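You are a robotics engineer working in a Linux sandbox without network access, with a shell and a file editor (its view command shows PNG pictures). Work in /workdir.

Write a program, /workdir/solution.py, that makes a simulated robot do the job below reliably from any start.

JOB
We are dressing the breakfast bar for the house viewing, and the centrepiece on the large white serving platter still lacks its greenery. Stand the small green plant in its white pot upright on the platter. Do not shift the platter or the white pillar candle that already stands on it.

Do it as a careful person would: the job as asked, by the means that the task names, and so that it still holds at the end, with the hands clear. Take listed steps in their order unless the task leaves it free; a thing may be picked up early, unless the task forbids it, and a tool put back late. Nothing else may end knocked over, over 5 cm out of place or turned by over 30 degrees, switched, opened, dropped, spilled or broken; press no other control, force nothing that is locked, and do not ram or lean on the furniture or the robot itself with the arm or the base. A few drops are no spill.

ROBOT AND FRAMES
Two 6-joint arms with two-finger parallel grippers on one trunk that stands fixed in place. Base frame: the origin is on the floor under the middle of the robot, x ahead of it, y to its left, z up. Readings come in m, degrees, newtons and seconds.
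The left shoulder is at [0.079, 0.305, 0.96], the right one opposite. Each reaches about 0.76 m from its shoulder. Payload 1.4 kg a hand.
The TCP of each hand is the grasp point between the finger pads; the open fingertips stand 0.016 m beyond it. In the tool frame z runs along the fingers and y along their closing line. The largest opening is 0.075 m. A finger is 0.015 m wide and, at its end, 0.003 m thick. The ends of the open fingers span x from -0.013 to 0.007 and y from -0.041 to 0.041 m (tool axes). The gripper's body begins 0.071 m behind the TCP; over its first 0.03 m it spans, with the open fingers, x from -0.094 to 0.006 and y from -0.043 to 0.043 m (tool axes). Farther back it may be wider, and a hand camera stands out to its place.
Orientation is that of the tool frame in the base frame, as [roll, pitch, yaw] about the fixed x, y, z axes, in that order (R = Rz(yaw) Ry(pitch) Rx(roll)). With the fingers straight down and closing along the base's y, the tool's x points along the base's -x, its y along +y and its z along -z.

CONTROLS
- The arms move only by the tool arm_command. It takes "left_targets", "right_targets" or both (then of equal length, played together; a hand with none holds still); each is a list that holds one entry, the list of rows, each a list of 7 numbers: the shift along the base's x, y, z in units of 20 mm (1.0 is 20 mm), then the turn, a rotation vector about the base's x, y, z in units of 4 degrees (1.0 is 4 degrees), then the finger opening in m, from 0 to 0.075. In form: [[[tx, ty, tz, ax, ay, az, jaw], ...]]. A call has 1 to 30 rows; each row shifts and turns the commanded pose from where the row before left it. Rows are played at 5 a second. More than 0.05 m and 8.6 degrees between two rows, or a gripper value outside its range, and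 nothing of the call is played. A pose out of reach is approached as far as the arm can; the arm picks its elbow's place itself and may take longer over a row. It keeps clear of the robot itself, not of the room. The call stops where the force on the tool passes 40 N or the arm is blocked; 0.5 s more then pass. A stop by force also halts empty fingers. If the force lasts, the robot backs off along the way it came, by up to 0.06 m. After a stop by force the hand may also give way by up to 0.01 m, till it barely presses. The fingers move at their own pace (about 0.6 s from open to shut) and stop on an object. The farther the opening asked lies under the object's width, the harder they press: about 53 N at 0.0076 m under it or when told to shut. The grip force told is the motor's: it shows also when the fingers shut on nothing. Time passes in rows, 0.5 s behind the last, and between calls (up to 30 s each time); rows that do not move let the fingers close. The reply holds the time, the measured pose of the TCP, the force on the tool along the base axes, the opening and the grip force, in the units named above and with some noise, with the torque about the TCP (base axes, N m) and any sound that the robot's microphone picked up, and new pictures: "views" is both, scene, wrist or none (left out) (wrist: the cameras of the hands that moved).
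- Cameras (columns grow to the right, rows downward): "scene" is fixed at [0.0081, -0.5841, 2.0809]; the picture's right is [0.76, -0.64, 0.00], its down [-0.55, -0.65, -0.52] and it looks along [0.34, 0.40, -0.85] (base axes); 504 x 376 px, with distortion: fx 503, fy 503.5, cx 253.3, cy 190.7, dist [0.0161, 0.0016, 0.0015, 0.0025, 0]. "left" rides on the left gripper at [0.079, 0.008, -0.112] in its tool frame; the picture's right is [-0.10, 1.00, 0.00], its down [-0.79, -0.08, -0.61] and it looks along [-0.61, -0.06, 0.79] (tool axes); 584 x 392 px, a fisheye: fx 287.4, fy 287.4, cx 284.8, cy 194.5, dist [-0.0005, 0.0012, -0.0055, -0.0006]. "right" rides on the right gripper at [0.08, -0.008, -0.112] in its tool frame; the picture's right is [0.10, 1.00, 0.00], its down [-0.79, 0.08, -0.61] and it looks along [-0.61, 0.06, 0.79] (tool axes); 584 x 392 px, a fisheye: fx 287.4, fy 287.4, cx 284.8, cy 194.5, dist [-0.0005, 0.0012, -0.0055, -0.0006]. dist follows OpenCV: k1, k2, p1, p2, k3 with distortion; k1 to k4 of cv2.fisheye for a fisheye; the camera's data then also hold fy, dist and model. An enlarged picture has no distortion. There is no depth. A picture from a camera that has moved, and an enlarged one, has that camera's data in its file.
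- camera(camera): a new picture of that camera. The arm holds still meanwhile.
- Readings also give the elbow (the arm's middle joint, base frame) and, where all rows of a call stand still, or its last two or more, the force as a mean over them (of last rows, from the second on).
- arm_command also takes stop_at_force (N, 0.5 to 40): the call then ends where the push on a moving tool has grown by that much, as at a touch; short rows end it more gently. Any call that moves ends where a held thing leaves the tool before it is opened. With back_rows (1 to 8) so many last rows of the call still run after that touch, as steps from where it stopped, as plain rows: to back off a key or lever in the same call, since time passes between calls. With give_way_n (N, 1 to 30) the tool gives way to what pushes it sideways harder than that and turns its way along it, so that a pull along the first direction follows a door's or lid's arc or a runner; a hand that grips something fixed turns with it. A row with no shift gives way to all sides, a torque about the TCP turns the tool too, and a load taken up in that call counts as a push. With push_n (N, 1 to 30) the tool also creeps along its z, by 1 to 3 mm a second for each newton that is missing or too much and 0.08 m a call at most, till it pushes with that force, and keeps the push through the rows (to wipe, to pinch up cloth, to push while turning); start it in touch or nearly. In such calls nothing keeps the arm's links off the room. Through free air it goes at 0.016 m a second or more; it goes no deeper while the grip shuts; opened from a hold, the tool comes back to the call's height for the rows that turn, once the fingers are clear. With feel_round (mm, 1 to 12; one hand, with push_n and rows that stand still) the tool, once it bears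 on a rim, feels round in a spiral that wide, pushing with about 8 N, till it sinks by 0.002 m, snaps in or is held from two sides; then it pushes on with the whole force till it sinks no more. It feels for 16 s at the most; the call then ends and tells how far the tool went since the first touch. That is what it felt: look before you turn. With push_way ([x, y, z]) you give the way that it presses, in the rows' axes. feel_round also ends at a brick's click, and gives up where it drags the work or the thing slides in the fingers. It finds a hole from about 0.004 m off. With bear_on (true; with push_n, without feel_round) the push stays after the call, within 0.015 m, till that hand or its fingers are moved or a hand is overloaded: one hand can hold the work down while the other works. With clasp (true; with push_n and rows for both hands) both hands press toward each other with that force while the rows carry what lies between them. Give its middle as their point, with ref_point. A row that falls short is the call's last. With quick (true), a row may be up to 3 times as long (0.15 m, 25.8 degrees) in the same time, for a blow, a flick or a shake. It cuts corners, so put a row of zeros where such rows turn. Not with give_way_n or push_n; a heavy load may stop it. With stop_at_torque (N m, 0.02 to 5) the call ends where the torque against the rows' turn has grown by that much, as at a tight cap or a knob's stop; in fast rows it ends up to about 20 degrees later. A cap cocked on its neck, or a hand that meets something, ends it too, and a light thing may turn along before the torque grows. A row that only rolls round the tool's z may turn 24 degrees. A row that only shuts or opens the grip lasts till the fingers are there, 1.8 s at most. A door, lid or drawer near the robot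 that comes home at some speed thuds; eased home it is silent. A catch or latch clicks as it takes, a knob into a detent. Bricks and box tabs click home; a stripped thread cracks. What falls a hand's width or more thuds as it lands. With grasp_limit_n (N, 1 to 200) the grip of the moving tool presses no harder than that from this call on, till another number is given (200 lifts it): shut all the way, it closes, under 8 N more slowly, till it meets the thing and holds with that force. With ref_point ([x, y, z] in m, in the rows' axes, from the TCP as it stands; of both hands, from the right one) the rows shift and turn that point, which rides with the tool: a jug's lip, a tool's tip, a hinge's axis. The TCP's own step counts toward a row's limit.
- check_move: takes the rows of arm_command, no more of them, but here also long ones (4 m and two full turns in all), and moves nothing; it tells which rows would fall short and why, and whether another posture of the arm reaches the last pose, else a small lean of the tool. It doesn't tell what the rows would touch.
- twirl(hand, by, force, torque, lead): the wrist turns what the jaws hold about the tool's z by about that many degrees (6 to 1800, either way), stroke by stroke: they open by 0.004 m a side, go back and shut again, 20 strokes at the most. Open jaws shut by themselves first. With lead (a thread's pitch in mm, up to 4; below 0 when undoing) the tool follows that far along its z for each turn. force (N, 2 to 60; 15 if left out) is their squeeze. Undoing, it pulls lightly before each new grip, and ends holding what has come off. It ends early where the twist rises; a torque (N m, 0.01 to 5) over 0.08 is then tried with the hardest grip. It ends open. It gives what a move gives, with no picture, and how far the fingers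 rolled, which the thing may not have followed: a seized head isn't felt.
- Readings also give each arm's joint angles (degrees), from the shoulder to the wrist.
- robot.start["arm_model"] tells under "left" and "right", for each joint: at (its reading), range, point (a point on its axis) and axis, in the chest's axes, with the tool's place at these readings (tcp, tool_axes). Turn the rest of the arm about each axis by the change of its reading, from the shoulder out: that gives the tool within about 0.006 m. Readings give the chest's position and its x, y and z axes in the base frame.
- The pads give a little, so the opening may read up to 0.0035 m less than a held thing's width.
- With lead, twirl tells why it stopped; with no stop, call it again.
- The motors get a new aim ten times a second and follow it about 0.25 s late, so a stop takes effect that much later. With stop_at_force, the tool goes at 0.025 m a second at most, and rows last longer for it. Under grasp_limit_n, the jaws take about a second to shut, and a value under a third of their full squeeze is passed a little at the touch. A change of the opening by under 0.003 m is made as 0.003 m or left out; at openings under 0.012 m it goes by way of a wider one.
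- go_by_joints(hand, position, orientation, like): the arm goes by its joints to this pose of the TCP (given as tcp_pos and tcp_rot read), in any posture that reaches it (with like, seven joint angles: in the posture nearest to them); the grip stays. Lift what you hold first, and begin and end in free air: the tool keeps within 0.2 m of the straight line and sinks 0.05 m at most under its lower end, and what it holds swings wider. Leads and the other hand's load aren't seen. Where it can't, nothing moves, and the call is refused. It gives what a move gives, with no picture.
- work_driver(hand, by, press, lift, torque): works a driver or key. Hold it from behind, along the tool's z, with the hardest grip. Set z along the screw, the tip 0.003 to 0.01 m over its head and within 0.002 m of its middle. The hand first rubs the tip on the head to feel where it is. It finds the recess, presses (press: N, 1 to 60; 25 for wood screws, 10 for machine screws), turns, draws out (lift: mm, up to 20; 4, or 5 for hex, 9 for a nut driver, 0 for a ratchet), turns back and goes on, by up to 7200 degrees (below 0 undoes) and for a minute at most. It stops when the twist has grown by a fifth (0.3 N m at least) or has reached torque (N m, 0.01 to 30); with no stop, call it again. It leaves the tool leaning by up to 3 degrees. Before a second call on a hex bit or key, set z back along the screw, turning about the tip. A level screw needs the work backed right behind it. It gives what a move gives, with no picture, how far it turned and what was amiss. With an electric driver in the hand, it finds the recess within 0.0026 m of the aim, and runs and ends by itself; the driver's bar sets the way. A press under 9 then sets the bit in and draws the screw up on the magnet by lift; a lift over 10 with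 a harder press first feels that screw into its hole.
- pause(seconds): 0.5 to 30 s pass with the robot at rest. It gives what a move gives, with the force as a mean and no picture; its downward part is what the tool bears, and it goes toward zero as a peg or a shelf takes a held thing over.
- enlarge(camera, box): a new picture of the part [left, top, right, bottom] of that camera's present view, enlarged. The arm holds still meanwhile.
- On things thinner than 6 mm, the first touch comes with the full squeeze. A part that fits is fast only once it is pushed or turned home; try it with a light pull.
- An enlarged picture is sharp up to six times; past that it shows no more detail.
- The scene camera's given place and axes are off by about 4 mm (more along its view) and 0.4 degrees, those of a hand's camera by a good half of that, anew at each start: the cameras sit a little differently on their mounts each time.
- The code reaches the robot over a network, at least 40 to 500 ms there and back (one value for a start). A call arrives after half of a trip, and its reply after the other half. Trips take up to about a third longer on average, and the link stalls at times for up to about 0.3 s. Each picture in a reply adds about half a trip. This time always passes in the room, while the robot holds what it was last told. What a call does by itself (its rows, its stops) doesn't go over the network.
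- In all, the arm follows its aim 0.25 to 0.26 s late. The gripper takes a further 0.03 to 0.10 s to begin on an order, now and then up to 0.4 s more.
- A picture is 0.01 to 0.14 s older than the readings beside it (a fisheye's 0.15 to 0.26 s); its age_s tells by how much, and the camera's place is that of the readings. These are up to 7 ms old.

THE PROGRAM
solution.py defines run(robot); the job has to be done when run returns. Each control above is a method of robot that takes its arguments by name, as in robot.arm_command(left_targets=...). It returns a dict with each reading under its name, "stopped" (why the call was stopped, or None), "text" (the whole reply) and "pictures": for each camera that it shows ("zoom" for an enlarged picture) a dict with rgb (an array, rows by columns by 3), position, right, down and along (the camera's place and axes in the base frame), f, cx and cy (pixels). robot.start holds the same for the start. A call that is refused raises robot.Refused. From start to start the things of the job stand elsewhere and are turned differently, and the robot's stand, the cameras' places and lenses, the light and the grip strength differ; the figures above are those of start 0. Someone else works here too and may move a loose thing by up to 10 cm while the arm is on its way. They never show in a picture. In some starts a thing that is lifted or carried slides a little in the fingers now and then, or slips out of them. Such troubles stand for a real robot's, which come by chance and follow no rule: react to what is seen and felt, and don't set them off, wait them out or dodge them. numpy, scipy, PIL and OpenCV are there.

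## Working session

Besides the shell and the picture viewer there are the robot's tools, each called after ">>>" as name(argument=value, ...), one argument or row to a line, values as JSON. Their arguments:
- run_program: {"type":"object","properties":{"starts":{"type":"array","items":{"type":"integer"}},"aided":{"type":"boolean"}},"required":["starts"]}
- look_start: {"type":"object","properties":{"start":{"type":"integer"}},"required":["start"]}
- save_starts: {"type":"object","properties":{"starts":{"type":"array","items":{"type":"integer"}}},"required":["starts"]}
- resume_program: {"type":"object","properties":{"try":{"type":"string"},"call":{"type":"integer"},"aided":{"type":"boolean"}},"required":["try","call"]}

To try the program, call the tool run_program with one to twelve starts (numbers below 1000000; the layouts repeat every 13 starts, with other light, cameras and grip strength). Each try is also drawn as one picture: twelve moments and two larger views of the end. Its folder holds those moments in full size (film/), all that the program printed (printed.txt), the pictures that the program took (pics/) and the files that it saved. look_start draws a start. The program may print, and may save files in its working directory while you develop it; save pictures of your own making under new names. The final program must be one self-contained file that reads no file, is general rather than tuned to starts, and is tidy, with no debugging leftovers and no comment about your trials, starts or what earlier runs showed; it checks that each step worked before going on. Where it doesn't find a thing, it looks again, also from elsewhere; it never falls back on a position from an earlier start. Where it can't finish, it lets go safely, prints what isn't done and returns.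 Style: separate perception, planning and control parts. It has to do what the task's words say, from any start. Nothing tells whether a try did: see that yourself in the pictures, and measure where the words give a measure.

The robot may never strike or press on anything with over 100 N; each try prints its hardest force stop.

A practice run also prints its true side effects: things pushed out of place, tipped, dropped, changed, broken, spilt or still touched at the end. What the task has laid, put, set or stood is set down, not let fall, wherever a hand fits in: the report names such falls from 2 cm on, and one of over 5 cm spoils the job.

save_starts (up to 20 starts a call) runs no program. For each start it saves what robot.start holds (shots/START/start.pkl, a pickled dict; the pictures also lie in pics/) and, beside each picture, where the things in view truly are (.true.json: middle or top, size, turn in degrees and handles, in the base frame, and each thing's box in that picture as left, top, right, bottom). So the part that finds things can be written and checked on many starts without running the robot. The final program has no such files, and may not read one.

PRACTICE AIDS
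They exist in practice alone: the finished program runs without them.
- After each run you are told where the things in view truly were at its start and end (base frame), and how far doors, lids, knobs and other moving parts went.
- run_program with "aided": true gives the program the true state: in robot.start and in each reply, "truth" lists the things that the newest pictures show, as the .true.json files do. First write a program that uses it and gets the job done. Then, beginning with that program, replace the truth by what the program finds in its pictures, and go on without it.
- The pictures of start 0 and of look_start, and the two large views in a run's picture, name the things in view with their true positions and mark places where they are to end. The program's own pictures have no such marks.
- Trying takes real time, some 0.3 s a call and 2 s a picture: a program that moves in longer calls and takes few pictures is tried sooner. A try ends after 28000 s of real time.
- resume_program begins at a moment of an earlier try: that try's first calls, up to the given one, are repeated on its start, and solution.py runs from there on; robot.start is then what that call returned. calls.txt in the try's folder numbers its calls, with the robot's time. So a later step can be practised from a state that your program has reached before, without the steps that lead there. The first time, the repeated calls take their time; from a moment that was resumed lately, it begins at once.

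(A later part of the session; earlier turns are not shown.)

```bash
cd /workdir && cut -c1-190 runs/025_start109/trace.txt | grep -v "^.\{8\} learn"; echo; cut -c1-190 runs/025_start112/trace.txt | grep -v "^.\{8\} learn"
```

```text
  3   6s sight_platter 0.92 0.93 [ 574.1 -165.3]
  4   6s sight_platter 0.92 0.92 [ 572.4 -165. ]
  4   6s sight_candle 0.76 [  0. -46.]
  6   6s sight_plant 0.76 0.97 n32 (477 113) tilt 0/-59 | true 471 115 z0 yaw 0 tilt 0
  7   6s find_trinkets [(660, 188), (312, 480)]
  7   6s pick r lean 49 h 38 s 4 hd -10 roll -5 slack 8 cost 10.8 (477 113) tilt 0/-59
 12  28s sight_plant -0.07 0.08 n1 (477 114) tilt 0/-64 | true 432 151 z0 yaw 17 tilt 0
 12  28s >>> Trying again: the plant is not where it was seen.
 14  28s sight_plant 0.62 0.91 n32 (438 150) tilt 0/-53 | true 432 151 z0 yaw 17 tilt 0
 14  28s pick r lean 49 h 38 s 4 hd -8 roll -0 slack 4 cost 9.6 (438 150) tilt 0/-53
 17  34s sight_plant 0.62 0.79 n1 (437 147) tilt 0/-49 | true 432 151 z0 yaw 17 tilt 0
 17  34s pick r lean 49 h 38 s 4 hd -8 roll -0 slack 7 cost 9.1 (437 147) tilt 0/-49
 19  38s sight_crown [-2.6  3.6  0. ] w0.76 h0.74 | true 432 151 z0 yaw 17 tilt 0
 22  42s settle miss [ 0.4 -0.5 -3. ] 0.5 F [ 0.  1. -1.]
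 23  45s set_jaw gap 52.0
 24  45s sight_crown [ 2.8  3.6 -0. ] w0.75 h0.82 | true 432 152 z0 yaw 17 tilt 0
 24  45s put [lean 47 h 36 s 5] r lean 50 h 40 s 3 hd -44 roll 0 slack 17 cost 2.3 (558 -113) tilt 0/0
 25  48s >>> Trying again: stopped in row 8 (right hand): the held thing left the tool; the commanded pose is now the measured one.
 25  48s release  | true 432 152 z0 yaw 17 tilt 0 lag 0.0 F [-4. -8. -1.]
 26  49s set_jaw gap 75.0
 29  54s sight_plant 0.92 1.00 n32 (528 85) tilt 72/-11 | true 526 91 z-24 yaw 57 tilt 72
 29  54s pick l lean -160 h 40 s -0 hd -29 roll -11 slack 56 cost 28.0 (528 85) tilt 72/-11
 36  79s sight_plant 0.79 0.95 n5 (526 85) tilt 72/-13 | true 526 91 z-24 yaw 57 tilt 72
 36  79s pick l lean -160 h 40 s -0 hd -31 roll -11 slack 57 cost 27.5 (526 85) tilt 72/-13
 39  82s sight_plant 0.82 0.93 n5 (526 85) tilt 73/-13 | true 526 91 z-24 yaw 57 tilt 72
 39  82s pick l lean -160 h 40 s -0 hd -31 roll -11 slack 55 cost 27.4 (526 85) tilt 73/-13
 41  86s sight_crown [-0.3 14.7 11.8] w0.82 h0.59 | true 526 91 z-24 yaw 57 tilt 72
 42  88s settle miss [-0.6  0.8  0.5] 0.5 F [-3.  2. -2.]
 43  90s set_jaw gap 56.8
 44  90s put [lean -159 h 42 s -1] l lean -159 h 42 s -1 hd -54 roll 4 slack 66 cost 23.5 (473 44) tilt 68/-60
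 46  93s update gap 56.8 dz 0.0 tilt 69
 46  93s put [lean -159 h 42 s -1] l lean -159 h 42 s -1 hd -54 roll 4 slack 66 cost 23.3 (473 44) tilt 68/-60
 48  95s update gap 56.8 dz 0.0 tilt 68
 48  95s put [lean -159 h 42 s -1] l lean -159 h 42 s -1 hd -54 roll 4 slack 66 cost 23.2 (473 44) tilt 68/-60
 50  98s update gap 56.8 dz 0.0 tilt 67
 50  98s put [lean -159 h 42 s -1] l lean -159 h 42 s -1 hd -54 roll 4 slack 66 cost 23.1 (473 44) tilt 68/-60
 53 100s update gap 56.6 dz 0.0 tilt 68
 53 100s release  | true 480 52 z-20 yaw 18 tilt 70 lag 3.7 F [2. 1. 2.]
 54 102s set_jaw gap 63.8
 55 104s set_jaw gap 74.8
 62 119s sight_plant 0.93 0.98 n32 (484 53) tilt 72/-50 | true 485 56 z-24 yaw 18 tilt 72
 62 119s pick r lean 46 h 42 s 4 hd 100 roll -23 slack 14 cost 9.7 (484 53) tilt 72/-50
 66 132s sight_plant 0.77 0.87 n5 (482 51) tilt 71/-52 | true 485 56 z-24 yaw 18 tilt 72
 66 132s pick r lean 46 h 42 s 4 hd 98 roll -23 slack 16 cost 8.9 (482 51) tilt 71/-52
 68 137s sight_crown [1.6 1.7 0.9] w0.76 h0.74 | true 485 56 z-24 yaw 18 tilt 72
 70 140s settle miss [ 0.2 -0.9 -1. ] 0.4 F [-3. -2. -0.]
 71 142s set_jaw gap 53.0
 72 142s sight_crown [ 2.8  1.9 -0.8] w0.75 h0.81 | true 484 55 z-24 yaw 19 tilt 72
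 72 142s put [lean 44 h 42 s 2] r lean 47 h 43 s 0 hd -44 roll 0 slack 18 cost 2.3 (552 -115) tilt 0/0
 74 145s sight_crown [2.  1.9 0.8] w0.76 h0.81 | true 513 0 z4 yaw -3 tilt 53
 74 145s update gap 53.0 dz 0.0 tilt 53
 74 145s put [lean 44 h 42 s 2] r lean 47 h 43 s 0 hd -44 roll 0 slack 18 cost 2.2 (552 -115) tilt 0/0
 76 148s sight_platter 0.34 0.63 [ 572.4 -165. ]
 77 148s sight_crown [1.7 2.  0.9] w0.76 h0.81 | true 536 -54 z34 yaw -17 tilt 34
 77 148s update gap 53.0 dz 0.7 tilt 34
 77 148s put [lean 45 h 42 s 3] r lean 48 h 43 s 1 hd -44 roll 0 slack 17 cost 1.8 (552 -115) tilt 0/0
 79 152s sight_platter 0.31 0.79 [ 572.4 -165. ]
 80 152s sight_crown [1.8 2.2 0.4] w0.76 h0.82 | true 546 -98 z30 yaw -26 tilt 14
 80 152s update gap 53.0 dz 4.8 tilt 13
 80 152s put [lean 45 h 43 s 6] r lean 48 h 45 s 4 hd -44 roll 0 slack 17 cost 1.7 (558 -113) tilt 0/0
 82 155s sight_platter 0.61 0.67 [ 572.4 -165. ]
 83 155s sight_crown [1.9 2.1 0.1] w0.77 h0.82 | true 557 -116 z23 yaw -29 tilt 5
 83 155s update gap 53.0 dz 5.3 tilt 4
 83 155s put [lean 45 h 43 s 7] r lean 48 h 45 s 5 hd -44 roll 0 slack 17 cost 1.3 (558 -113) tilt 0/0
 86 158s sight_crown [1.7 2.4 0.1] w0.76 h0.82 | true 561 -117 z6 yaw -29 tilt 4
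 86 158s update gap 53.0 dz 5.3 tilt 2
 86 158s release  | true 561 -117 z6 yaw -29 tilt 4 lag -8.1 F [6. 4. 1.]
 87 160s set_jaw gap 60.0
 88 162s set_jaw gap 75.0
 90 166s sight_crown [-11.2  18.8   0. ] w0.86 h0.41 | true 558 -114 z5 yaw -29 tilt 0
 94 178s sight_crown [6.6 2.9 1.3] w0.86 h0.59 | true 558 -114 z5 yaw -29 tilt 0
 94 178s >>> Done: the plant stands on the platter.

  3   6s sight_platter 0.80 1.00 [ 569.1 -220.4]
  4   6s sight_platter 0.79 0.91 [ 569.2 -221. ]
  4   6s sight_candle 0.59 [ -2. -48.]
  6   6s sight_plant 0.60 0.96 n32 (490 29) tilt 0/20 | true 488 29 z0 yaw -147 tilt 0
  7   6s find_trinkets [(660, 140)]
  7   6s pick r lean 46 h 42 s 4 hd -24 roll 0 slack 11 cost 8.9 (490 29) tilt 0/20
 11  27s sight_plant 0.62 0.98 n1 (488 30) tilt 0/32 | true 488 29 z0 yaw -147 tilt 0
 11  27s pick r lean 46 h 42 s 4 hd -24 roll 0 slack 12 cost 7.8 (488 30) tilt 0/32
 13  32s sight_crown [-8.6 -0.   0. ] w0.80 h0.80 | true 488 29 z0 yaw -147 tilt 0
 14  34s settle miss [-1.6  0.2  0.2] 0.3 F [-1.  1.  1.]
 15  37s set_jaw gap 51.5
 16  37s sight_crown [ 0.8 -2.2  0. ] w0.77 h0.85 | true 493 27 z1 yaw -141 tilt 2
 16  37s put [lean 41 h 37 s 10] r lean 47 h 42 s 6 hd -52 roll 0 slack 21 cost 3.0 (549 -171) tilt 0/0
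 17  41s >>> Trying again: stopped in row 9 (right hand): the held thing left the tool; the commanded pose is now the measured one.
 17  41s release  | true 493 27 z1 yaw -141 tilt 2 lag 0.0 F [1. 2. 0.]
 18  43s set_jaw gap 75.0
 21  47s sight_plant 0.92 0.99 n32 (549 -70) tilt 60/-42 | true 541 -74 z-9 yaw -141 tilt 60
 21  47s pick r lean 46 h 41 s 4 hd 85 roll -24 slack 5 cost 15.8 (549 -70) tilt 60/-42
 25  56s sight_plant 0.66 0.84 n5 (549 -72) tilt 60/-43 | true 541 -74 z-9 yaw -141 tilt 60
 25  56s pick r lean 46 h 39 s 4 hd 88 roll -22 slack 3 cost 13.7 (549 -72) tilt 60/-43
 27  62s sight_crown [-8.2 -5.4  4.1] w0.86 h0.73 | true 541 -74 z-9 yaw -141 tilt 60
 30  67s settle miss [2.4 1.3 3.9] 0.9 F [2. 0. 4.]
 31  70s set_jaw gap 54.4
 32  70s sight_crown [-2.2 -0.   2.7] w0.82 h0.83 | true 544 -74 z-9 yaw -142 tilt 60
 32  70s put [lean 43 h 39 s 8] r lean 49 h 41 s 4 hd -48 roll 0 slack 14 cost 2.3 (562 -167) tilt 0/0
 34  73s sight_platter 0.28 0.57 [ 569.2 -221. ]
 35  73s sight_crown [-4.4  1.3  3.8] w0.83 h0.85 | true 548 -116 z23 yaw -159 tilt 45
 35  73s update gap 52.0 dz 1.7 tilt 46
 35  73s put [lean 46 h 40 s 10] r lean 49 h 41 s 8 hd -48 roll 0 slack 14 cost 1.2 (562 -167) tilt 0/0
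 37  77s sight_platter 0.43 0.86 [ 569.2 -221. ]
 38  77s sight_crown [-4.4  2.8  2.6] w0.83 h0.86 | true 562 -149 z29 yaw -171 tilt 28
 38  77s update gap 52.0 dz 3.3 tilt 27
 38  77s put [lean 46 h 41 s 11] r lean 49 h 42 s 9 hd -48 roll 0 slack 15 cost 1.1 (562 -167) tilt 0/0
 40  80s sight_platter 0.44 0.80 [ 569.2 -221. ]
 41  80s sight_crown [-4.4  3.5  1.3] w0.84 h0.86 | true 567 -166 z23 yaw -179 tilt 14
 41  80s update gap 52.0 dz 3.1 tilt 12
 41  80s put [lean 46 h 41 s 11] r lean 49 h 42 s 9 hd -48 roll 0 slack 15 cost 0.9 (562 -167) tilt 0/0
 44  84s sight_crown [-4.6  4.   0.6] w0.84 h0.86 | true 569 -169 z8 yaw 178 tilt 7
 44  84s update gap 52.0 dz 3.1 tilt 2
 44  84s release  | true 569 -169 z8 yaw 178 tilt 7 lag 3.4 F [2. 0. 2.]
 45  86s set_jaw gap 59.0
 46  88s set_jaw gap 75.0
 48  92s sight_crown [-25.   13.4   0. ] w0.93 h0.37 | true 560 -168 z5 yaw 178 tilt 0
 52 104s sight_crown [-12.   -5.4   0. ] w0.84 h0.77 | true 560 -168 z5 yaw 178 tilt 0
 52 104s >>> Done: the plant stands on the platter.
```

```bash
cd /workdir && cut -c1-190 runs/025_start1/trace.txt | grep -v "^.\{8\} learn"
```

```text
  3   6s sight_platter 0.80 1.00 [565.5 -67.8]
  4   6s sight_platter 0.77 0.99 [566.7 -68.9]
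  4   6s sight_candle 0.55 [ -4. -50.]
  6   6s sight_plant 0.56 1.00 n32 (672 186) tilt 0/-107 | true 677 184 z0 yaw -171 tilt 0
  7   6s find_trinkets [(652, 292), (816, -332)]
  7   6s pick l lean 49 h 41 s 4 hd -57 roll -10 slack 3 cost 16.0 (672 186) tilt 0/-107
 11  22s sight_plant 0.57 0.98 n1 (672 187) tilt 0/-79 | true 677 184 z0 yaw -171 tilt 0
 11  22s pick l lean 49 h 41 s 4 hd -57 roll -10 slack 3 cost 14.9 (672 187) tilt 0/-79
 14  24s sight_plant 0.59 0.94 n1 (672 187) tilt 0/-45 | true 677 184 z0 yaw -171 tilt 0
 14  24s pick l lean 49 h 41 s 4 hd -57 roll -10 slack 3 cost 14.8 (672 187) tilt 0/-45
 16  28s sight_crown [-13.   0.   0.] w0.79 h0.82 | true 677 184 z0 yaw -171 tilt 0
 19  32s settle miss [ 2.6 -0.1  4.7] 1.4 F [3. 1. 4.]
 20  34s set_jaw gap 53.9
 21  34s sight_crown [-1.4 -5.8 -0.6] w0.78 h0.79 | true 674 175 z0 yaw -174 tilt 1
 21  34s put [lean 43 h 39 s 7] l lean 46 h 41 s 5 hd -88 roll -4 slack 6 cost 2.4 (560 -15) tilt 0/0
 23  37s sight_crown [-7.7  2.7 -0.6] w0.75 h0.77 | true 637 98 z2 yaw 176 tilt 14
 23  37s update gap 53.6 dz 0.0 tilt 12
 23  37s put [lean 40 h 39 s 7] l lean 46 h 45 s 3 hd -88 roll -4 slack 6 cost 3.6 (560 -15) tilt 0/0
 25  40s sight_platter 0.61 0.87 [566.6 -68.9]
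 26  40s sight_crown [ -6.  -13.9  -2.3] w0.67 h0.39 | true 588 21 z17 yaw 173 tilt 49
 26  40s update gap 53.3 dz 5.9 tilt 49
 26  40s put [lean -0 h 41 s 2] l lean -3 h 42 s 4 hd -74 roll -22 slack 23 cost 26.5 (536 140) tilt 68/-120
 28  44s sight_platter 0.39 0.97 [566.7 -68.8]
 29  44s sight_crown [ -6.4 -12.4  -4.6] w0.68 h0.40 | true 563 78 z2 yaw 163 tilt 57
 29  44s update gap 53.3 dz 4.9 tilt 57
 29  44s put [lean 0 h 40 s 2] l lean -3 h 41 s 4 hd -74 roll -22 slack 22 cost 23.6 (536 140) tilt 68/-120
 31  47s sight_crown [ -7.8 -11.2  -6.3] w0.68 h0.40 | true 544 112 z8 yaw 157 tilt 63
 31  47s update gap 53.3 dz 4.9 tilt 63
 31  47s put [lean -0 h 40 s 2] l lean -3 h 41 s 4 hd -74 roll -22 slack 22 cost 23.5 (536 140) tilt 68/-120
 33  49s sight_crown [ -8.1 -10.6  -7.1] w0.68 h0.39 | true 536 138 z-6 yaw 151 tilt 66
 33  49s update gap 53.3 dz 4.9 tilt 67
 33  49s put [lean -0 h 40 s 2] l lean -3 h 41 s 4 hd -74 roll -22 slack 22 cost 23.5 (536 140) tilt 68/-120
 36  53s sight_crown [ -8.6 -11.   -6.8] w0.68 h0.39 | true 535 137 z-16 yaw 152 tilt 66
 36  53s update gap 53.3 dz 4.9 tilt 65
 36  53s release  | true 535 137 z-16 yaw 152 tilt 66 lag 5.0 F [ 1. -0.  1.]
 37  55s set_jaw gap 60.3
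 38  56s set_jaw gap 75.0
 41  60s sight_plant 0.74 0.96 n32 (542 132) tilt 73/-117 | true 538 134 z-21 yaw 153 tilt 74
 41  60s pick l lean 46 h 42 s 4 hd 42 roll -15 slack 22 cost 8.8 (542 132) tilt 73/-117
 44  68s sight_plant 0.78 0.91 n5 (540 134) tilt 73/-117 | true 538 134 z-21 yaw 153 tilt 74
 44  68s pick l lean 46 h 42 s 4 hd 42 roll -15 slack 24 cost 8.6 (540 134) tilt 73/-117
 46  72s sight_crown [-5.2  3.8  3.5] w0.76 h0.81 | true 538 134 z-21 yaw 153 tilt 74
 49  77s settle miss [ 3.3 -1.7  6.1] 1.4 F [ 3. -1.  3.]
 50  79s set_jaw gap 53.2
 51  79s sight_crown [-4.5  2.2 -0.1] w0.81 h0.81 | true 542 130 z-20 yaw 156 tilt 75
 51  79s put [lean 43 h 44 s 9] l lean 43 h 45 s 9 hd -92 roll -4 slack 10 cost 1.9 (546 -19) tilt 0/0
 53  82s sight_crown [-1.6 -3.8 -6.4] w0.71 h0.61 | true 555 87 z-7 yaw 141 tilt 62
 53  82s update gap 49.6 dz 0.0 tilt 78
 53  82s put [lean 21 h 41 s 7] l lean 21 h 41 s 7 hd -30 roll -18 slack 27 cost 26.3 (536 140) tilt 68/-120
 54  86s >>> Trying again: stopped in row 4 (left hand): the held thing left the tool; the commanded pose is now the measured one.
 54  86s release  | true 555 87 z-7 yaw 141 tilt 62 lag 0.0 F [ 0. -1. -0.]
 55  87s set_jaw gap 74.8
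 58  92s sight_plant 0.29 0.88 n32 (563 81) tilt 58/-135 | true 553 87 z-7 yaw 131 tilt 61
 60  92s sight_plant 0.40 0.89 n32 (556 81) tilt 73/-109 | true 553 87 z-7 yaw 131 tilt 61
 64 104s sight_plant 0.23 0.59 n32 (518 41) tilt 0/-2 | true 553 87 z-7 yaw 131 tilt 61
 70 118s sight_plant 0.52 0.83 n32 (563 82) tilt 71/-93 | true 553 87 z-7 yaw 131 tilt 61
 70 118s pick r lean 46 h 44 s 4 hd 48 roll -35 slack 5 cost 14.6 (563 82) tilt 71/-93
 76 143s sight_plant 0.41 0.92 n5 (559 83) tilt 70/-118 | true 553 87 z-7 yaw 131 tilt 61
 76 143s pick l lean 46 h 42 s 4 hd 31 roll -23 slack 19 cost 12.4 (559 83) tilt 70/-118
 82 168s sight_plant 0.34 1.00 n5 (551 84) tilt 70/-121 | true 553 87 z-7 yaw 131 tilt 61
 82 168s pick l lean 46 h 42 s 4 hd 31 roll -19 slack 18 cost 8.7 (551 84) tilt 70/-121
 84 173s sight_crown [ 0.5  7.  17.3] w0.83 h0.83 | true 553 87 z-7 yaw 131 tilt 61
 87 178s >>> Trying again: the left hand did not get where it was sent.
 87 178s release  | true 553 87 z-7 yaw 131 tilt 61 lag 0.0 F [2. 0. 7.]
 88 179s set_jaw gap 75.0
 91 183s sight_plant 0.45 0.88 n32 (511 94) tilt 71/-136 | true 508 98 z-19 yaw 139 tilt 69
 91 183s pick l lean 46 h 42 s 4 hd 10 roll -26 slack 37 cost 9.8 (511 94) tilt 71/-136
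 94 188s sight_plant 0.43 0.75 n5 (511 97) tilt 72/-137 | true 508 98 z-19 yaw 139 tilt 69
 94 188s pick l lean 46 h 42 s 4 hd 9 roll -26 slack 39 cost 10.2 (511 97) tilt 72/-137
 97 192s sight_plant 0.38 0.92 n5 (508 98) tilt 71/-133 | true 508 98 z-19 yaw 139 tilt 69
 97 192s pick l lean 46 h 42 s 4 hd 16 roll -23 slack 36 cost 9.0 (508 98) tilt 71/-133
 99 197s sight_crown [-6.4  8.3  5.2] w0.82 h0.81 | true 508 98 z-19 yaw 139 tilt 69
102 200s settle miss [-1.6  2.8  2.5] 0.6 F [ 3. -1.  8.]
103 202s set_jaw gap 59.6
104 202s sight_crown [-3.9  5.3  3.6] w0.81 h0.79 | true 513 96 z-18 yaw 144 tilt 66
104 202s put [lean 46 h 38 s 10] l lean 49 h 40 s 8 hd -92 roll -4 slack 9 cost 2.6 (540 -22) tilt 0/0
105 204s >>> Trying again: stopped in row 3 (left hand): the held thing left the tool; the commanded pose is now the measured one.
105 204s release  | true 513 96 z-18 yaw 144 tilt 66 lag 0.0 F [-0.  0. -1.]
106 206s set_jaw gap 56.8
107 207s set_jaw gap 74.8
110 211s sight_plant 0.53 1.00 n32 (506 92) tilt 72/-144 | true 506 92 z-19 yaw 140 tilt 68
110 211s pick l lean 46 h 42 s 4 hd 13 roll -15 slack 37 cost 8.3 (506 92) tilt 72/-144
113 216s sight_plant 0.46 0.76 n5 (505 94) tilt 72/-134 | true 506 92 z-19 yaw 140 tilt 68
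113 216s pick l lean 46 h 42 s 4 hd 24 roll -15 slack 35 cost 9.1 (505 94) tilt 72/-134
115 221s sight_crown [-4.3  7.   6.3] w0.86 h0.81 | true 506 92 z-19 yaw 140 tilt 68
116 223s settle miss [ 0.2 -1.   1.2] 0.4 F [-0.  1.  3.]
117 225s set_jaw gap 64.5
117 225s >>> Trying again: the fingers missed the pot.
117 225s release  | true 506 92 z-19 yaw 140 tilt 68 lag 9.9 F [-2.  2.  1.]
118 226s set_jaw gap 74.6
121 230s sight_plant 0.53 0.97 n32 (511 86) tilt 72/-137 | true 507 91 z-19 yaw 141 tilt 67
121 230s pick l lean 46 h 42 s 4 hd 21 roll -15 slack 32 cost 10.3 (511 86) tilt 72/-137
124 234s sight_plant 0.53 0.83 n5 (506 92) tilt 71/-135 | true 507 91 z-19 yaw 141 tilt 67
124 234s pick l lean 46 h 42 s 4 hd 22 roll -15 slack 34 cost 10.6 (506 92) tilt 71/-135
126 240s sight_crown [-4.1  6.7  5.2] w0.86 h0.80 | true 507 91 z-19 yaw 141 tilt 67
127 242s settle miss [-1.   1.1 -0.6] 0.2 F [-2.  2.  1.]
128 244s set_jaw gap 63.1
128 244s >>> Trying again: the fingers missed the pot.
128 244s release  | true 507 91 z-19 yaw 141 tilt 67 lag 8.9 F [ 1. -1.  4.]
129 246s set_jaw gap 75.0
132 250s sight_plant 0.56 0.93 n32 (512 85) tilt 72/-137 | true 508 91 z-19 yaw 140 tilt 67
132 250s pick l lean 40 h 46 s 4 hd -1 roll -30 slack 37 cost 12.2 (512 85) tilt 72/-137
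135 254s sight_plant 0.46 0.77 n5 (510 88) tilt 72/-135 | true 508 91 z-19 yaw 140 tilt 67
135 254s pick l lean 40 h 46 s 4 hd 1 roll -30 slack 35 cost 12.2 (510 88) tilt 72/-135
138 258s sight_plant 0.40 0.92 n5 (507 91) tilt 72/-140 | true 508 91 z-19 yaw 140 tilt 67
138 258s pick l lean 40 h 46 s 4 hd -2 roll -27 slack 43 cost 11.4 (507 91) tilt 72/-140
140 263s sight_crown [-3.   7.5  7.5] w0.81 h0.79 | true 508 91 z-19 yaw 140 tilt 67
141 265s settle miss [ 0.1  1.4 -0. ] 0.4 F [-0.  2.  2.]
142 267s set_jaw gap 55.3
143 267s sight_crown [-3.9  7.   4.4] w0.81 h0.83 | true 505 90 z-19 yaw 145 tilt 67
143 267s put [lean 39 h 43 s 6] l lean 45 h 46 s 1 hd -88 roll -4 slack 5 cost 3.9 (567 -15) tilt 0/0
145 270s sight_platter 0.44 0.80 [566.7 -68.9]
146 270s sight_crown [-5.1  9.7  2.5] w0.86 h0.84 | true 526 29 z24 yaw 155 tilt 49
146 270s update gap 53.8 dz 1.5 tilt 51
146 270s put [lean 40 h 44 s 7] l lean 43 h 45 s 5 hd -92 roll 0 slack 3 cost 3.6 (553 -17) tilt 0/0
148 274s sight_platter 0.41 0.79 [566.7 -68.9]
149 274s sight_crown [-5.1 10.3  1.4] w0.86 h0.84 | true 547 -7 z25 yaw 169 tilt 24
149 274s update gap 53.8 dz 2.0 tilt 26
149 274s put [lean 40 h 44 s 8] l lean 43 h 45 s 5 hd -92 roll 0 slack 4 cost 3.0 (553 -17) tilt 0/0
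151 276s sight_platter 0.61 0.76 [566.7 -68.9]
152 276s sight_crown [-5.1  9.8  1. ] w0.86 h0.84 | true 554 -14 z25 yaw 172 tilt 13
152 276s update gap 53.8 dz 2.0 tilt 15
152 276s put [lean 40 h 44 s 8] l lean 43 h 45 s 5 hd -92 roll 0 slack 4 cost 2.7 (553 -17) tilt 0/0
154 278s sight_platter 0.65 0.82 [566.6 -68.9]
155 278s sight_crown [-5.6 10.6  0.7] w0.86 h0.85 | true 560 -23 z16 yaw 174 tilt 3
155 278s update gap 53.8 dz 1.7 tilt 3
155 278s put [lean 40 h 44 s 7] l lean 43 h 45 s 5 hd -92 roll 0 slack 4 cost 2.4 (553 -17) tilt 0/0
158 282s sight_crown [-5.6 10.2  0.5] w0.86 h0.85 | true 558 -23 z6 yaw 174 tilt 2
158 282s update gap 53.8 dz 1.7 tilt 1
158 282s release  | true 558 -23 z6 yaw 174 tilt 2 lag 4.6 F [-10.   1.  -1.]
159 284s set_jaw gap 60.8
160 285s set_jaw gap 74.8
162 289s sight_crown [-5.8 17.6  0. ] w0.89 h0.54 | true 557 -20 z5 yaw 170 tilt 0
166 302s sight_crown [-8.6 -4.7  0. ] w0.84 h0.74 | true 557 -20 z5 yaw 170 tilt 0
166 302s >>> Done: the plant stands on the platter.
```

```bash
cd /workdir && cut -c1-170 runs/025_start8/trace.txt | grep -v "^.\{8\} learn" | head -190
```

```text
  3   6s sight_platter 0.92 0.93 [ 569.4 -214.7]
  4   6s sight_platter 0.92 0.90 [ 568.1 -213.8]
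  4   6s sight_candle 0.74 [  0. -48.]
  6   6s sight_plant 0.72 0.92 n32 (486 33) tilt 0/-142 | true 488 29 z0 yaw -147 tilt 0
  7   6s find_trinkets [(656, 144)]
  7   6s pick r lean 49 h 38 s 4 hd -24 roll -0 slack 11 cost 8.8 (486 33) tilt 0/-142
 11  24s sight_plant -0.02 0.04 n1 (487 31) tilt 0/-113 | true 463 -61 z-20 yaw 159 tilt 76
 11  24s >>> Trying again: the plant is not where it was seen.
 13  24s sight_plant 0.82 0.99 n32 (468 -59) tilt 73/-108 | true 463 -61 z-20 yaw 159 tilt 76
 13  24s pick r lean 49 h 38 s 4 hd 72 roll 0 slack 33 cost 8.3 (468 -59) tilt 73/-108
 16  33s sight_plant 0.78 0.86 n5 (469 -62) tilt 74/-107 | true 463 -61 z-20 yaw 159 tilt 76
 16  33s pick r lean 49 h 38 s 4 hd 73 roll 0 slack 35 cost 8.2 (469 -62) tilt 74/-107
 18  38s sight_crown [-2.2  1.8  3.6] w0.72 h0.77 | true 463 -61 z-20 yaw 159 tilt 76
 19  39s settle miss [ 0.3  1.3 -0.9] 0.7 F [-3. -1.  2.]
 20  42s set_jaw gap 49.9
 21  42s sight_crown [-1.5  1.2  2.4] w0.73 h0.80 | true 463 -62 z-20 yaw 157 tilt 76
 21  42s put [lean 50 h 34 s 8] r lean 53 h 35 s 6 hd -48 roll 0 slack 14 cost 1.5 (568 -160) tilt 0/0
 23  45s sight_platter 0.28 0.80 [ 568.1 -213.8]
 24  45s sight_crown [-1.9  1.4  1.3] w0.72 h0.79 | true 503 -114 z13 yaw 166 tilt 61
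 24  45s update gap 49.3 dz 0.9 tilt 59
 24  45s put [lean 50 h 34 s 9] r lean 53 h 35 s 7 hd -48 roll 0 slack 14 cost 1.4 (568 -160) tilt 0/0
 25  47s >>> Trying again: stopped in row 6 (right hand): the held thing left the tool; the commanded pose is now the measured one.
 25  47s release  | true 503 -114 z13 yaw 166 tilt 61 lag 0.0 F [-2. -2. -1.]
 26  49s set_jaw gap 75.0
 29  53s sight_plant 0.47 0.67 n32 (570 -152) tilt 69/-95 | true 559 -135 z-8 yaw -169 tilt 91
 29  53s pick r lean 40 h 47 s 4 hd 35 roll -31 slack 17 cost 21.6 (570 -152) tilt 69/-95
 32  57s sight_plant 0.48 0.46 n5 (566 -128) tilt 68/-96 | true 559 -135 z-8 yaw -169 tilt 91
 32  57s >>> Trying again: the plant is not where it was seen.
 34  57s sight_plant 0.47 0.70 n32 (570 -152) tilt 70/-95 | true 559 -135 z-8 yaw -169 tilt 91
 36  57s sight_plant 0.52 0.58 n32 (565 -116) tilt 67/-88 | true 559 -135 z-8 yaw -169 tilt 91
 40  71s sight_plant 0.46 0.73 n32 (570 -152) tilt 70/-94 | true 559 -135 z-8 yaw -169 tilt 91
 44  80s sight_plant 0.40 0.80 n32 (526 -128) tilt 84/-87 | true 559 -135 z-8 yaw -169 tilt 91
 47  86s sight_plant 0.35 0.85 n32 (572 -230) tilt 74/136 | true 559 -135 z-8 yaw -169 tilt 91
 53 104s sight_plant 0.75 0.92 n32 (558 -147) tilt 86/-86 | true 559 -135 z-8 yaw -169 tilt 91
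 53 104s pick r lean 40 h 47 s 4 hd 52 roll -32 slack 50 cost 16.7 (558 -147) tilt 86/-86
 56 112s sight_plant 0.81 0.75 n5 (561 -144) tilt 88/-84 | true 559 -135 z-8 yaw -169 tilt 91
 56 112s pick r lean 20 h 40 s 0 hd 34 roll -40 slack 38 cost 29.8 (561 -144) tilt 88/-84
 59 115s sight_plant 0.82 0.81 n5 (562 -141) tilt 89/-83 | true 559 -135 z-8 yaw -169 tilt 91
 59 115s pick r lean 20 h 40 s 0 hd 35 roll -40 slack 39 cost 29.0 (562 -141) tilt 89/-83
 61 119s sight_crown [-6.4  7.7  4. ] w0.74 h0.54 | true 559 -135 z-8 yaw -169 tilt 91
 64 123s settle miss [2.4 1.8 4.2] 0.9 F [-0.  1.  3.]
 65 125s set_jaw gap 52.7
 66 125s sight_crown [-6.8  4.8  1.8] w0.75 h0.59 | true 572 -136 z-8 yaw -180 tilt 91
 66 125s put [lean 19 h 38 s 2] r lean 19 h 38 s 2 hd 25 roll -18 slack 25 cost 23.0 (469 -5) tilt 68/-60
 67 128s >>> Trying again: stopped in row 7 (right hand): the held thing left the tool; the commanded pose is now the measured one.
 67 128s release  | true 572 -136 z-8 yaw -180 tilt 91 lag 0.0 F [2. 1. 1.]
 68 130s set_jaw gap 75.0
 71 134s sight_plant 0.53 0.65 n32 (579 -142) tilt 70/-99 | true 566 -121 z-7 yaw -171 tilt 93
 71 134s pick l lean -150 h 41 s 0 hd -64 roll 22 slack 9 cost 30.9 (579 -142) tilt 70/-99
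 77 158s sight_plant 0.46 0.45 n5 (578 -139) tilt 69/-97 | true 566 -121 z-7 yaw -171 tilt 93
 77 158s >>> Trying again: the plant is not where it was seen.
 80 158s sight_plant 0.45 0.62 n32 (583 -290) tilt 179/-177 | true 566 -121 z-7 yaw -171 tilt 93
 84 173s sight_plant 0.48 0.64 n32 (579 -142) tilt 70/-99 | true 566 -121 z-7 yaw -171 tilt 93
 88 182s sight_plant 0.43 0.78 n32 (571 -203) tilt 162/109 | true 566 -121 z-7 yaw -171 tilt 93
 88 182s pick none
 88 182s >>> Trying again: the plant seems to be out of reach.
 91 182s sight_plant 0.43 0.73 n32 (522 -107) tilt 70/-105 | true 566 -121 z-7 yaw -171 tilt 93
 91 182s pick r lean 49 h 38 s 4 hd 50 roll -19 slack 38 cost 8.3 (522 -107) tilt 70/-105
 97 204s sight_plant 0.25 0.24 n5 (522 -110) tilt 72/-107 | true 566 -121 z-7 yaw -171 tilt 93
 97 204s >>> Trying again: the plant is not where it was seen.
 99 204s sight_plant 0.54 0.65 n32 (579 -142) tilt 71/-99 | true 566 -121 z-7 yaw -171 tilt 93
 99 204s pick l lean -150 h 41 s 0 hd -65 roll 22 slack 8 cost 33.1 (579 -142) tilt 71/-99
105 230s sight_plant 0.35 0.56 n5 (572 -139) tilt 70/-106 | true 566 -121 z-7 yaw -171 tilt 93
105 230s pick l lean -150 h 41 s 0 hd -69 roll 20 slack 10 cost 33.4 (572 -139) tilt 70/-106
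108 234s sight_plant 0.28 0.61 n5 (568 -139) tilt 70/-111 | true 566 -121 z-7 yaw -171 tilt 93
108 234s >>> Trying again: the plant is not where it was seen.
115 249s sight_plant 0.48 0.66 n32 (579 -141) tilt 70/-99 | true 566 -121 z-7 yaw -171 tilt 93
119 258s sight_plant 0.41 0.63 n32 (524 -101) tilt 70/-123 | true 566 -121 z-7 yaw -171 tilt 93
122 264s sight_plant 0.66 0.82 n32 (577 -158) tilt 72/151 | true 566 -121 z-7 yaw -171 tilt 93
122 264s pick r lean 55 h 30 s 4 hd -22 roll 2 slack 12 cost 19.5 (577 -158) tilt 72/151
128 286s sight_plant 0.22 0.53 n5 (591 -154) tilt 72/160 | true 566 -121 z-7 yaw -171 tilt 93
128 286s >>> Trying again: the plant is not where it was seen.
130 286s sight_plant 0.50 0.68 n32 (579 -141) tilt 70/-99 | true 566 -121 z-7 yaw -171 tilt 93
131 286s sight_plant 0.32 0.61 n32 (627 -197) tilt 72/145 | true 566 -121 z-7 yaw -171 tilt 93
135 300s sight_plant 0.49 0.64 n32 (579 -141) tilt 70/-99 | true 566 -121 z-7 yaw -171 tilt 93
139 309s sight_plant 0.46 0.63 n32 (521 -105) tilt 73/-112 | true 566 -121 z-7 yaw -171 tilt 93
142 315s sight_plant 0.74 0.89 n32 (560 -201) tilt 72/136 | true 566 -121 z-7 yaw -171 tilt 93
142 315s pick none
142 315s >>> Trying again: the plant seems to be out of reach.
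144 315s sight_plant 0.51 0.67 n32 (579 -141) tilt 70/-99 | true 566 -121 z-7 yaw -171 tilt 93
146 315s sight_plant 0.64 0.80 n32 (577 -159) tilt 72/151 | true 566 -121 z-7 yaw -171 tilt 93
146 315s pick r lean 52 h 34 s 4 hd -1 roll 9 slack 24 cost 21.5 (577 -159) tilt 72/151
152 338s sight_plant 0.18 0.43 n5 (584 -152) tilt 73/163 | true 566 -121 z-7 yaw -171 tilt 93
152 338s >>> Trying again: the plant is not where it was seen.
154 338s sight_plant 0.50 0.65 n32 (579 -142) tilt 70/-99 | true 566 -121 z-7 yaw -171 tilt 93
155 338s sight_plant 0.42 0.80 n32 (578 -102) tilt 69/-115 | true 566 -121 z-7 yaw -171 tilt 93
159 353s sight_plant 0.50 0.68 n32 (579 -141) tilt 70/-99 | true 566 -121 z-7 yaw -171 tilt 93
163 362s sight_plant 0.36 0.63 n32 (517 -100) tilt 62/-134 | true 566 -121 z-7 yaw -171 tilt 93
166 368s sight_plant 0.71 0.90 n32 (559 -205) tilt 72/136 | true 566 -121 z-7 yaw -171 tilt 93
166 368s pick none
166 368s >>> Trying again: the plant seems to be out of reach.
168 368s sight_plant 0.50 0.67 n32 (579 -142) tilt 70/-99 | true 566 -121 z-7 yaw -171 tilt 93
170 368s sight_plant 0.74 0.89 n32 (562 -202) tilt 72/137 | true 566 -121 z-7 yaw -171 tilt 93
170 368s pick none
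170 368s >>> Trying again: the plant seems to be out of reach.
172 368s sight_plant 0.50 0.64 n32 (579 -141) tilt 70/-99 | true 566 -121 z-7 yaw -171 tilt 93
174 368s sight_plant 0.73 0.88 n32 (563 -203) tilt 72/136 | true 566 -121 z-7 yaw -171 tilt 93
174 368s pick none
174 368s >>> Trying again: the plant seems to be out of reach.
176 368s sight_plant 0.49 0.64 n32 (579 -141) tilt 71/-98 | true 566 -121 z-7 yaw -171 tilt 93
178 368s sight_plant 0.71 0.90 n32 (560 -205) tilt 72/136 | true 566 -121 z-7 yaw -171 tilt 93
182 386s sight_plant 0.51 0.66 n32 (579 -141) tilt 71/-99 | true 566 -121 z-7 yaw -171 tilt 93
186 396s sight_plant 0.36 0.69 n32 (522 -99) tilt 62/-120 | true 566 -121 z-7 yaw -171 tilt 93
189 402s sight_plant 0.65 0.83 n32 (574 -159) tilt 72/151 | true 566 -121 z-7 yaw -171 tilt 93
189 402s pick r lean 55 h 32 s 4 hd -26 roll -2 slack 9 cost 23.4 (574 -159) tilt 72/151
195 424s sight_plant 0.20 0.31 n5 (594 -178) tilt 70/154 | true 566 -121 z-7 yaw -171 tilt 93
195 424s >>> Trying again: the plant is not where it was seen.
197 424s sight_plant 0.52 0.67 n32 (579 -141) tilt 70/-99 | true 566 -121 z-7 yaw -171 tilt 93
198 424s sight_plant 0.36 0.68 n32 (626 -196) tilt 73/148 | true 566 -121 z-7 yaw -171 tilt 93
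202 438s sight_plant 0.51 0.67 n32 (579 -142) tilt 71/-99 | true 566 -121 z-7 yaw -171 tilt 93
206 447s sight_plant 0.39 0.65 n32 (530 -108) tilt 63/-100 | true 566 -121 z-7 yaw -171 tilt 93
209 453s sight_plant 0.74 0.89 n32 (559 -202) tilt 73/136 | true 566 -121 z-7 yaw -171 tilt 93
215 471s sight_plant 0.72 0.90 n32 (566 -138) tilt 89/-86 | true 566 -121 z-7 yaw -171 tilt 93
215 471s pick r lean 20 h 40 s 0 hd 44 roll -24 slack 22 cost 27.5 (566 -138) tilt 89/-86
218 480s sight_plant 0.81 0.88 n5 (571 -131) tilt 91/-84 | true 566 -121 z-7 yaw -171 tilt 93
218 480s pick r lean 10 h 40 s 0 hd 29 roll -28 slack 23 cost 28.0 (571 -131) tilt 91/-84
220 484s sight_crown [-6.4  9.8  4.1] w0.77 h0.47 | true 566 -121 z-7 yaw -171 tilt 93
221 486s settle miss [-1.  -0.5 -1.3] 0.3 F [-7. -2. -2.]
222 488s set_jaw gap 54.6
223 488s put [lean 10 h 38 s -1] r lean 7 h 39 s 1 hd -5 roll -18 slack 21 cost 23.5 (469 -5) tilt 68/-60
224 491s >>> Trying again: stopped in row 7 (right hand): the held thing left the tool; the commanded pose is now the measured one.
224 491s release  | true 572 -121 z-7 yaw -175 tilt 93 lag 0.0 F [8. 6. 3.]
225 493s set_jaw gap 74.7
228 497s sight_plant 0.51 0.68 n32 (572 -143) tilt 71/-97 | true 559 -123 z-7 yaw -171 tilt 93
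228 497s pick l lean -150 h 41 s -0 hd -66 roll 19 slack 6 cost 30.8 (572 -143) tilt 71/-97
234 521s sight_plant 0.41 0.51 n5 (569 -138) tilt 69/-91 | true 559 -123 z-7 yaw -171 tilt 93
234 521s pick l lean -150 h 41 s 0 hd -64 roll 15 slack 9 cost 28.7 (569 -138) tilt 69/-91
237 524s sight_plant 0.36 0.51 n5 (565 -139) tilt 70/-115 | true 559 -123 z-7 yaw -171 tilt 93
237 524s pick r lean 55 h 34 s 4 hd 66 roll 6 slack 2 cost 34.6 (565 -139) tilt 70/-115
243 549s sight_plant 0.66 0.79 n5 (558 -109) tilt 72/-116 | true 559 -123 z-7 yaw -171 tilt 93
243 549s pick r lean 55 h 28 s 4 hd 46 roll -19 slack 28 cost 13.6 (558 -109) tilt 72/-116
246 555s sight_plant 0.45 0.51 n5 (564 -115) tilt 73/-100 | true 559 -123 z-7 yaw -171 tilt 93
246 555s pick r lean 55 h 32 s 4 hd 51 roll -12 slack 31 cost 22.2 (564 -115) tilt 73/-100
249 558s sight_plant 0.46 0.49 n5 (560 -111) tilt 72/-105 | true 559 -123 z-7 yaw -171 tilt 93
249 558s >>> Trying again: the plant is not where it was seen.
255 571s sight_plant 0.51 0.65 n32 (571 -143) tilt 70/-100 | true 559 -123 z-7 yaw -171 tilt 93
255 571s pick l lean -150 h 41 s 0 hd -69 roll 19 slack 8 cost 30.2 (571 -143) tilt 70/-100
259 584s sight_plant 0.38 0.50 n5 (574 -138) tilt 71/-95 | true 559 -123 z-7 yaw -171 tilt 93
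259 584s pick l lean -150 h 41 s 0 hd -64 roll 19 slack 11 cost 29.7 (574 -138) tilt 71/-95
262 588s sight_plant 0.46 0.64 n5 (574 -135) tilt 70/-95 | true 559 -123 z-7 yaw -171 tilt 93
262 588s pick l lean -150 h 41 s -0 hd -65 roll 13 slack 10 cost 30.2 (574 -135) tilt 70/-95
264 593s sight_crown None | true 559 -123 z-7 yaw -171 tilt 93
264 593s >>> Trying again: the plant has moved.
264 593s release  | true 559 -123 z-7 yaw -171 tilt 93 lag -3.1 F [-6.  4. -1.]
265 595s set_jaw gap 75.0
272 612s sight_plant 0.54 0.73 n32 (570 -142) tilt 70/-101 | true 559 -123 z-7 yaw -171 tilt 93
272 612s pick l lean -150 h 41 s -0 hd -70 roll 19 slack 10 cost 32.1 (570 -142) tilt 70/-101
276 625s sight_plant 0.35 0.56 n5 (580 -147) tilt 70/-81 | true 559 -123 z-7 yaw -171 tilt 93
276 625s pick r lean 43 h 47 s 4 hd 66 roll -24 slack 8 cost 20.5 (580 -147) tilt 70/-81
282 650s sight_plant 0.44 0.51 n5 (564 -129) tilt 70/-91 | true 559 -123 z-7 yaw -171 tilt 93
282 650s pick l lean -150 h 41 s -0 hd -68 roll 11 slack 10 cost 36.6 (564 -129) tilt 70/-91
288 675s sight_plant 0.38 0.57 n5 (573 -132) tilt 70/-85 | true 559 -123 z-7 yaw -171 tilt 93
288 675s pick l lean -150 h 41 s 0 hd -62 roll 11 slack 9 cost 30.8 (573 -132) tilt 70/-85
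291 678s sight_plant 0.32 0.57 n5 (566 -132) tilt 69/-112 | true 559 -123 z-7 yaw -171 tilt 93
291 678s pick l lean -150 h 42 s -0 hd -81 roll 11 slack 2 cost 37.1 (566 -132) tilt 69/-112
294 680s sight_plant 0.36 0.51 n5 (565 -133) tilt 68/-103 | true 559 -123 z-7 yaw -171 tilt 93
294 680s pick l lean -150 h 41 s -0 hd -76 roll 14 slack 6 cost 34.4 (565 -133) tilt 68/-103
296 686s sight_crown None | true 559 -123 z-7 yaw -171 tilt 93
296 686s >>> Trying again: the plant has moved.
296 686s release  | true 559 -123 z-7 yaw -171 tilt 93 lag -3.2 F [-6.  4. -1.]
297 687s set_jaw gap 75.0
304 704s sight_plant 0.53 0.69 n32 (570 -143) tilt 71/-101 | true 559 -123 z-7 yaw -171 tilt 93
304 704s pick l lean -150 h 41 s 0 hd -70 roll 19 slack 9 cost 34.2 (570 -143) tilt 71/-101
308 718s sight_plant 0.33 0.53 n5 (576 -138) tilt 71/-95 | true 559 -123 z-7 yaw -171 tilt 93
308 718s pick l lean -150 h 41 s 0 hd -61 roll 17 slack 13 cost 33.2 (576 -138) tilt 71/-95
311 721s sight_plant 0.35 0.67 n5 (569 -137) tilt 72/-112 | true 559 -123 z-7 yaw -171 tilt 93
311 721s pick l lean -150 h 42 s 0 hd -76 roll 16 slack 5 cost 40.9 (569 -137) tilt 72/-112
314 724s sight_plant 0.27 0.45 n5 (568 -135) tilt 71/-103 | true 559 -123 z-7 yaw -171 tilt 93
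314 724s >>> Trying again: the plant is not where it was seen.
321 740s sight_plant 0.53 0.66 n32 (570 -143) tilt 70/-101 | true 559 -123 z-7 yaw -171 tilt 93
321 740s pick l lean -150 h 41 s 0 hd -61 roll 24 slack 25 cost 34.8 (570 -143) tilt 70/-101
325 754s sight_plant 0.45 0.58 n5 (577 -138) tilt 71/-95 | true 559 -123 z-7 yaw -171 tilt 93
325 754s pick l lean -150 h 41 s 0 hd -61 roll 22 slack 18 cost 32.8 (577 -138) tilt 71/-95
328 757s sight_plant 0.41 0.58 n5 (573 -138) tilt 71/-109 | true 559 -123 z-7 yaw -171 tilt 93
328 757s pick l lean -150 h 42 s -0 hd -71 roll 19 slack 14 cost 39.8 (573 -138) tilt 71/-109
330 762s sight_crown None | true 559 -123 z-7 yaw -171 tilt 93
330 762s >>> Trying again: the plant has moved.
330 762s release  | true 559 -123 z-7 yaw -171 tilt 93 lag -2.2 F [-6.  4. -2.]
331 763s set_jaw gap 75.0
338 780s sight_plant 0.53 0.68 n32 (570 -143) tilt 70/-101 | true 559 -123 z-7 yaw -171 tilt 93
338 780s pick l lean -160 h 41 s 0 hd -60 roll 22 slack 5 cost 34.7 (570 -143) tilt 70/-101
342 794s sight_plant 0.50 0.65 n5 (578 -132) tilt 71/-91 | true 559 -123 z-7 yaw -171 tilt 93
342 794s pick l lean -160 h 41 s -0 hd -49 roll 21 slack 9 cost 33.7 (578 -132) tilt 71/-91
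345 797s sight_plant 0.47 0.61 n5 (575 -132) tilt 71/-103 | true 559 -123 z-7 yaw -171 tilt 93
345 797s pick l lean -150 h 42 s -0 hd -71 roll 12 slack 8 cost 42.4 (575 -132) tilt 71/-103
348 800s sight_plant 0.31 0.72 n5 (580 -129) tilt 71/-88 | true 559 -123 z-7 yaw -171 tilt 93
348 800s pick l lean -150 h 41 s -0 hd -55 roll 17 slack 23 cost 34.5 (580 -129) tilt 71/-88
351 803s sight_plant 0.39 0.62 n5 (570 -131) tilt 70/-99 | true 559 -123 z-7 yaw -171 tilt 93
351 803s pick l lean -150 h 42 s -0 hd -61 roll 18 slack 30 cost 38.2 (570 -131) tilt 70/-99
353 808s sight_crown None | true 559 -123 z-7 yaw -171 tilt 93
```

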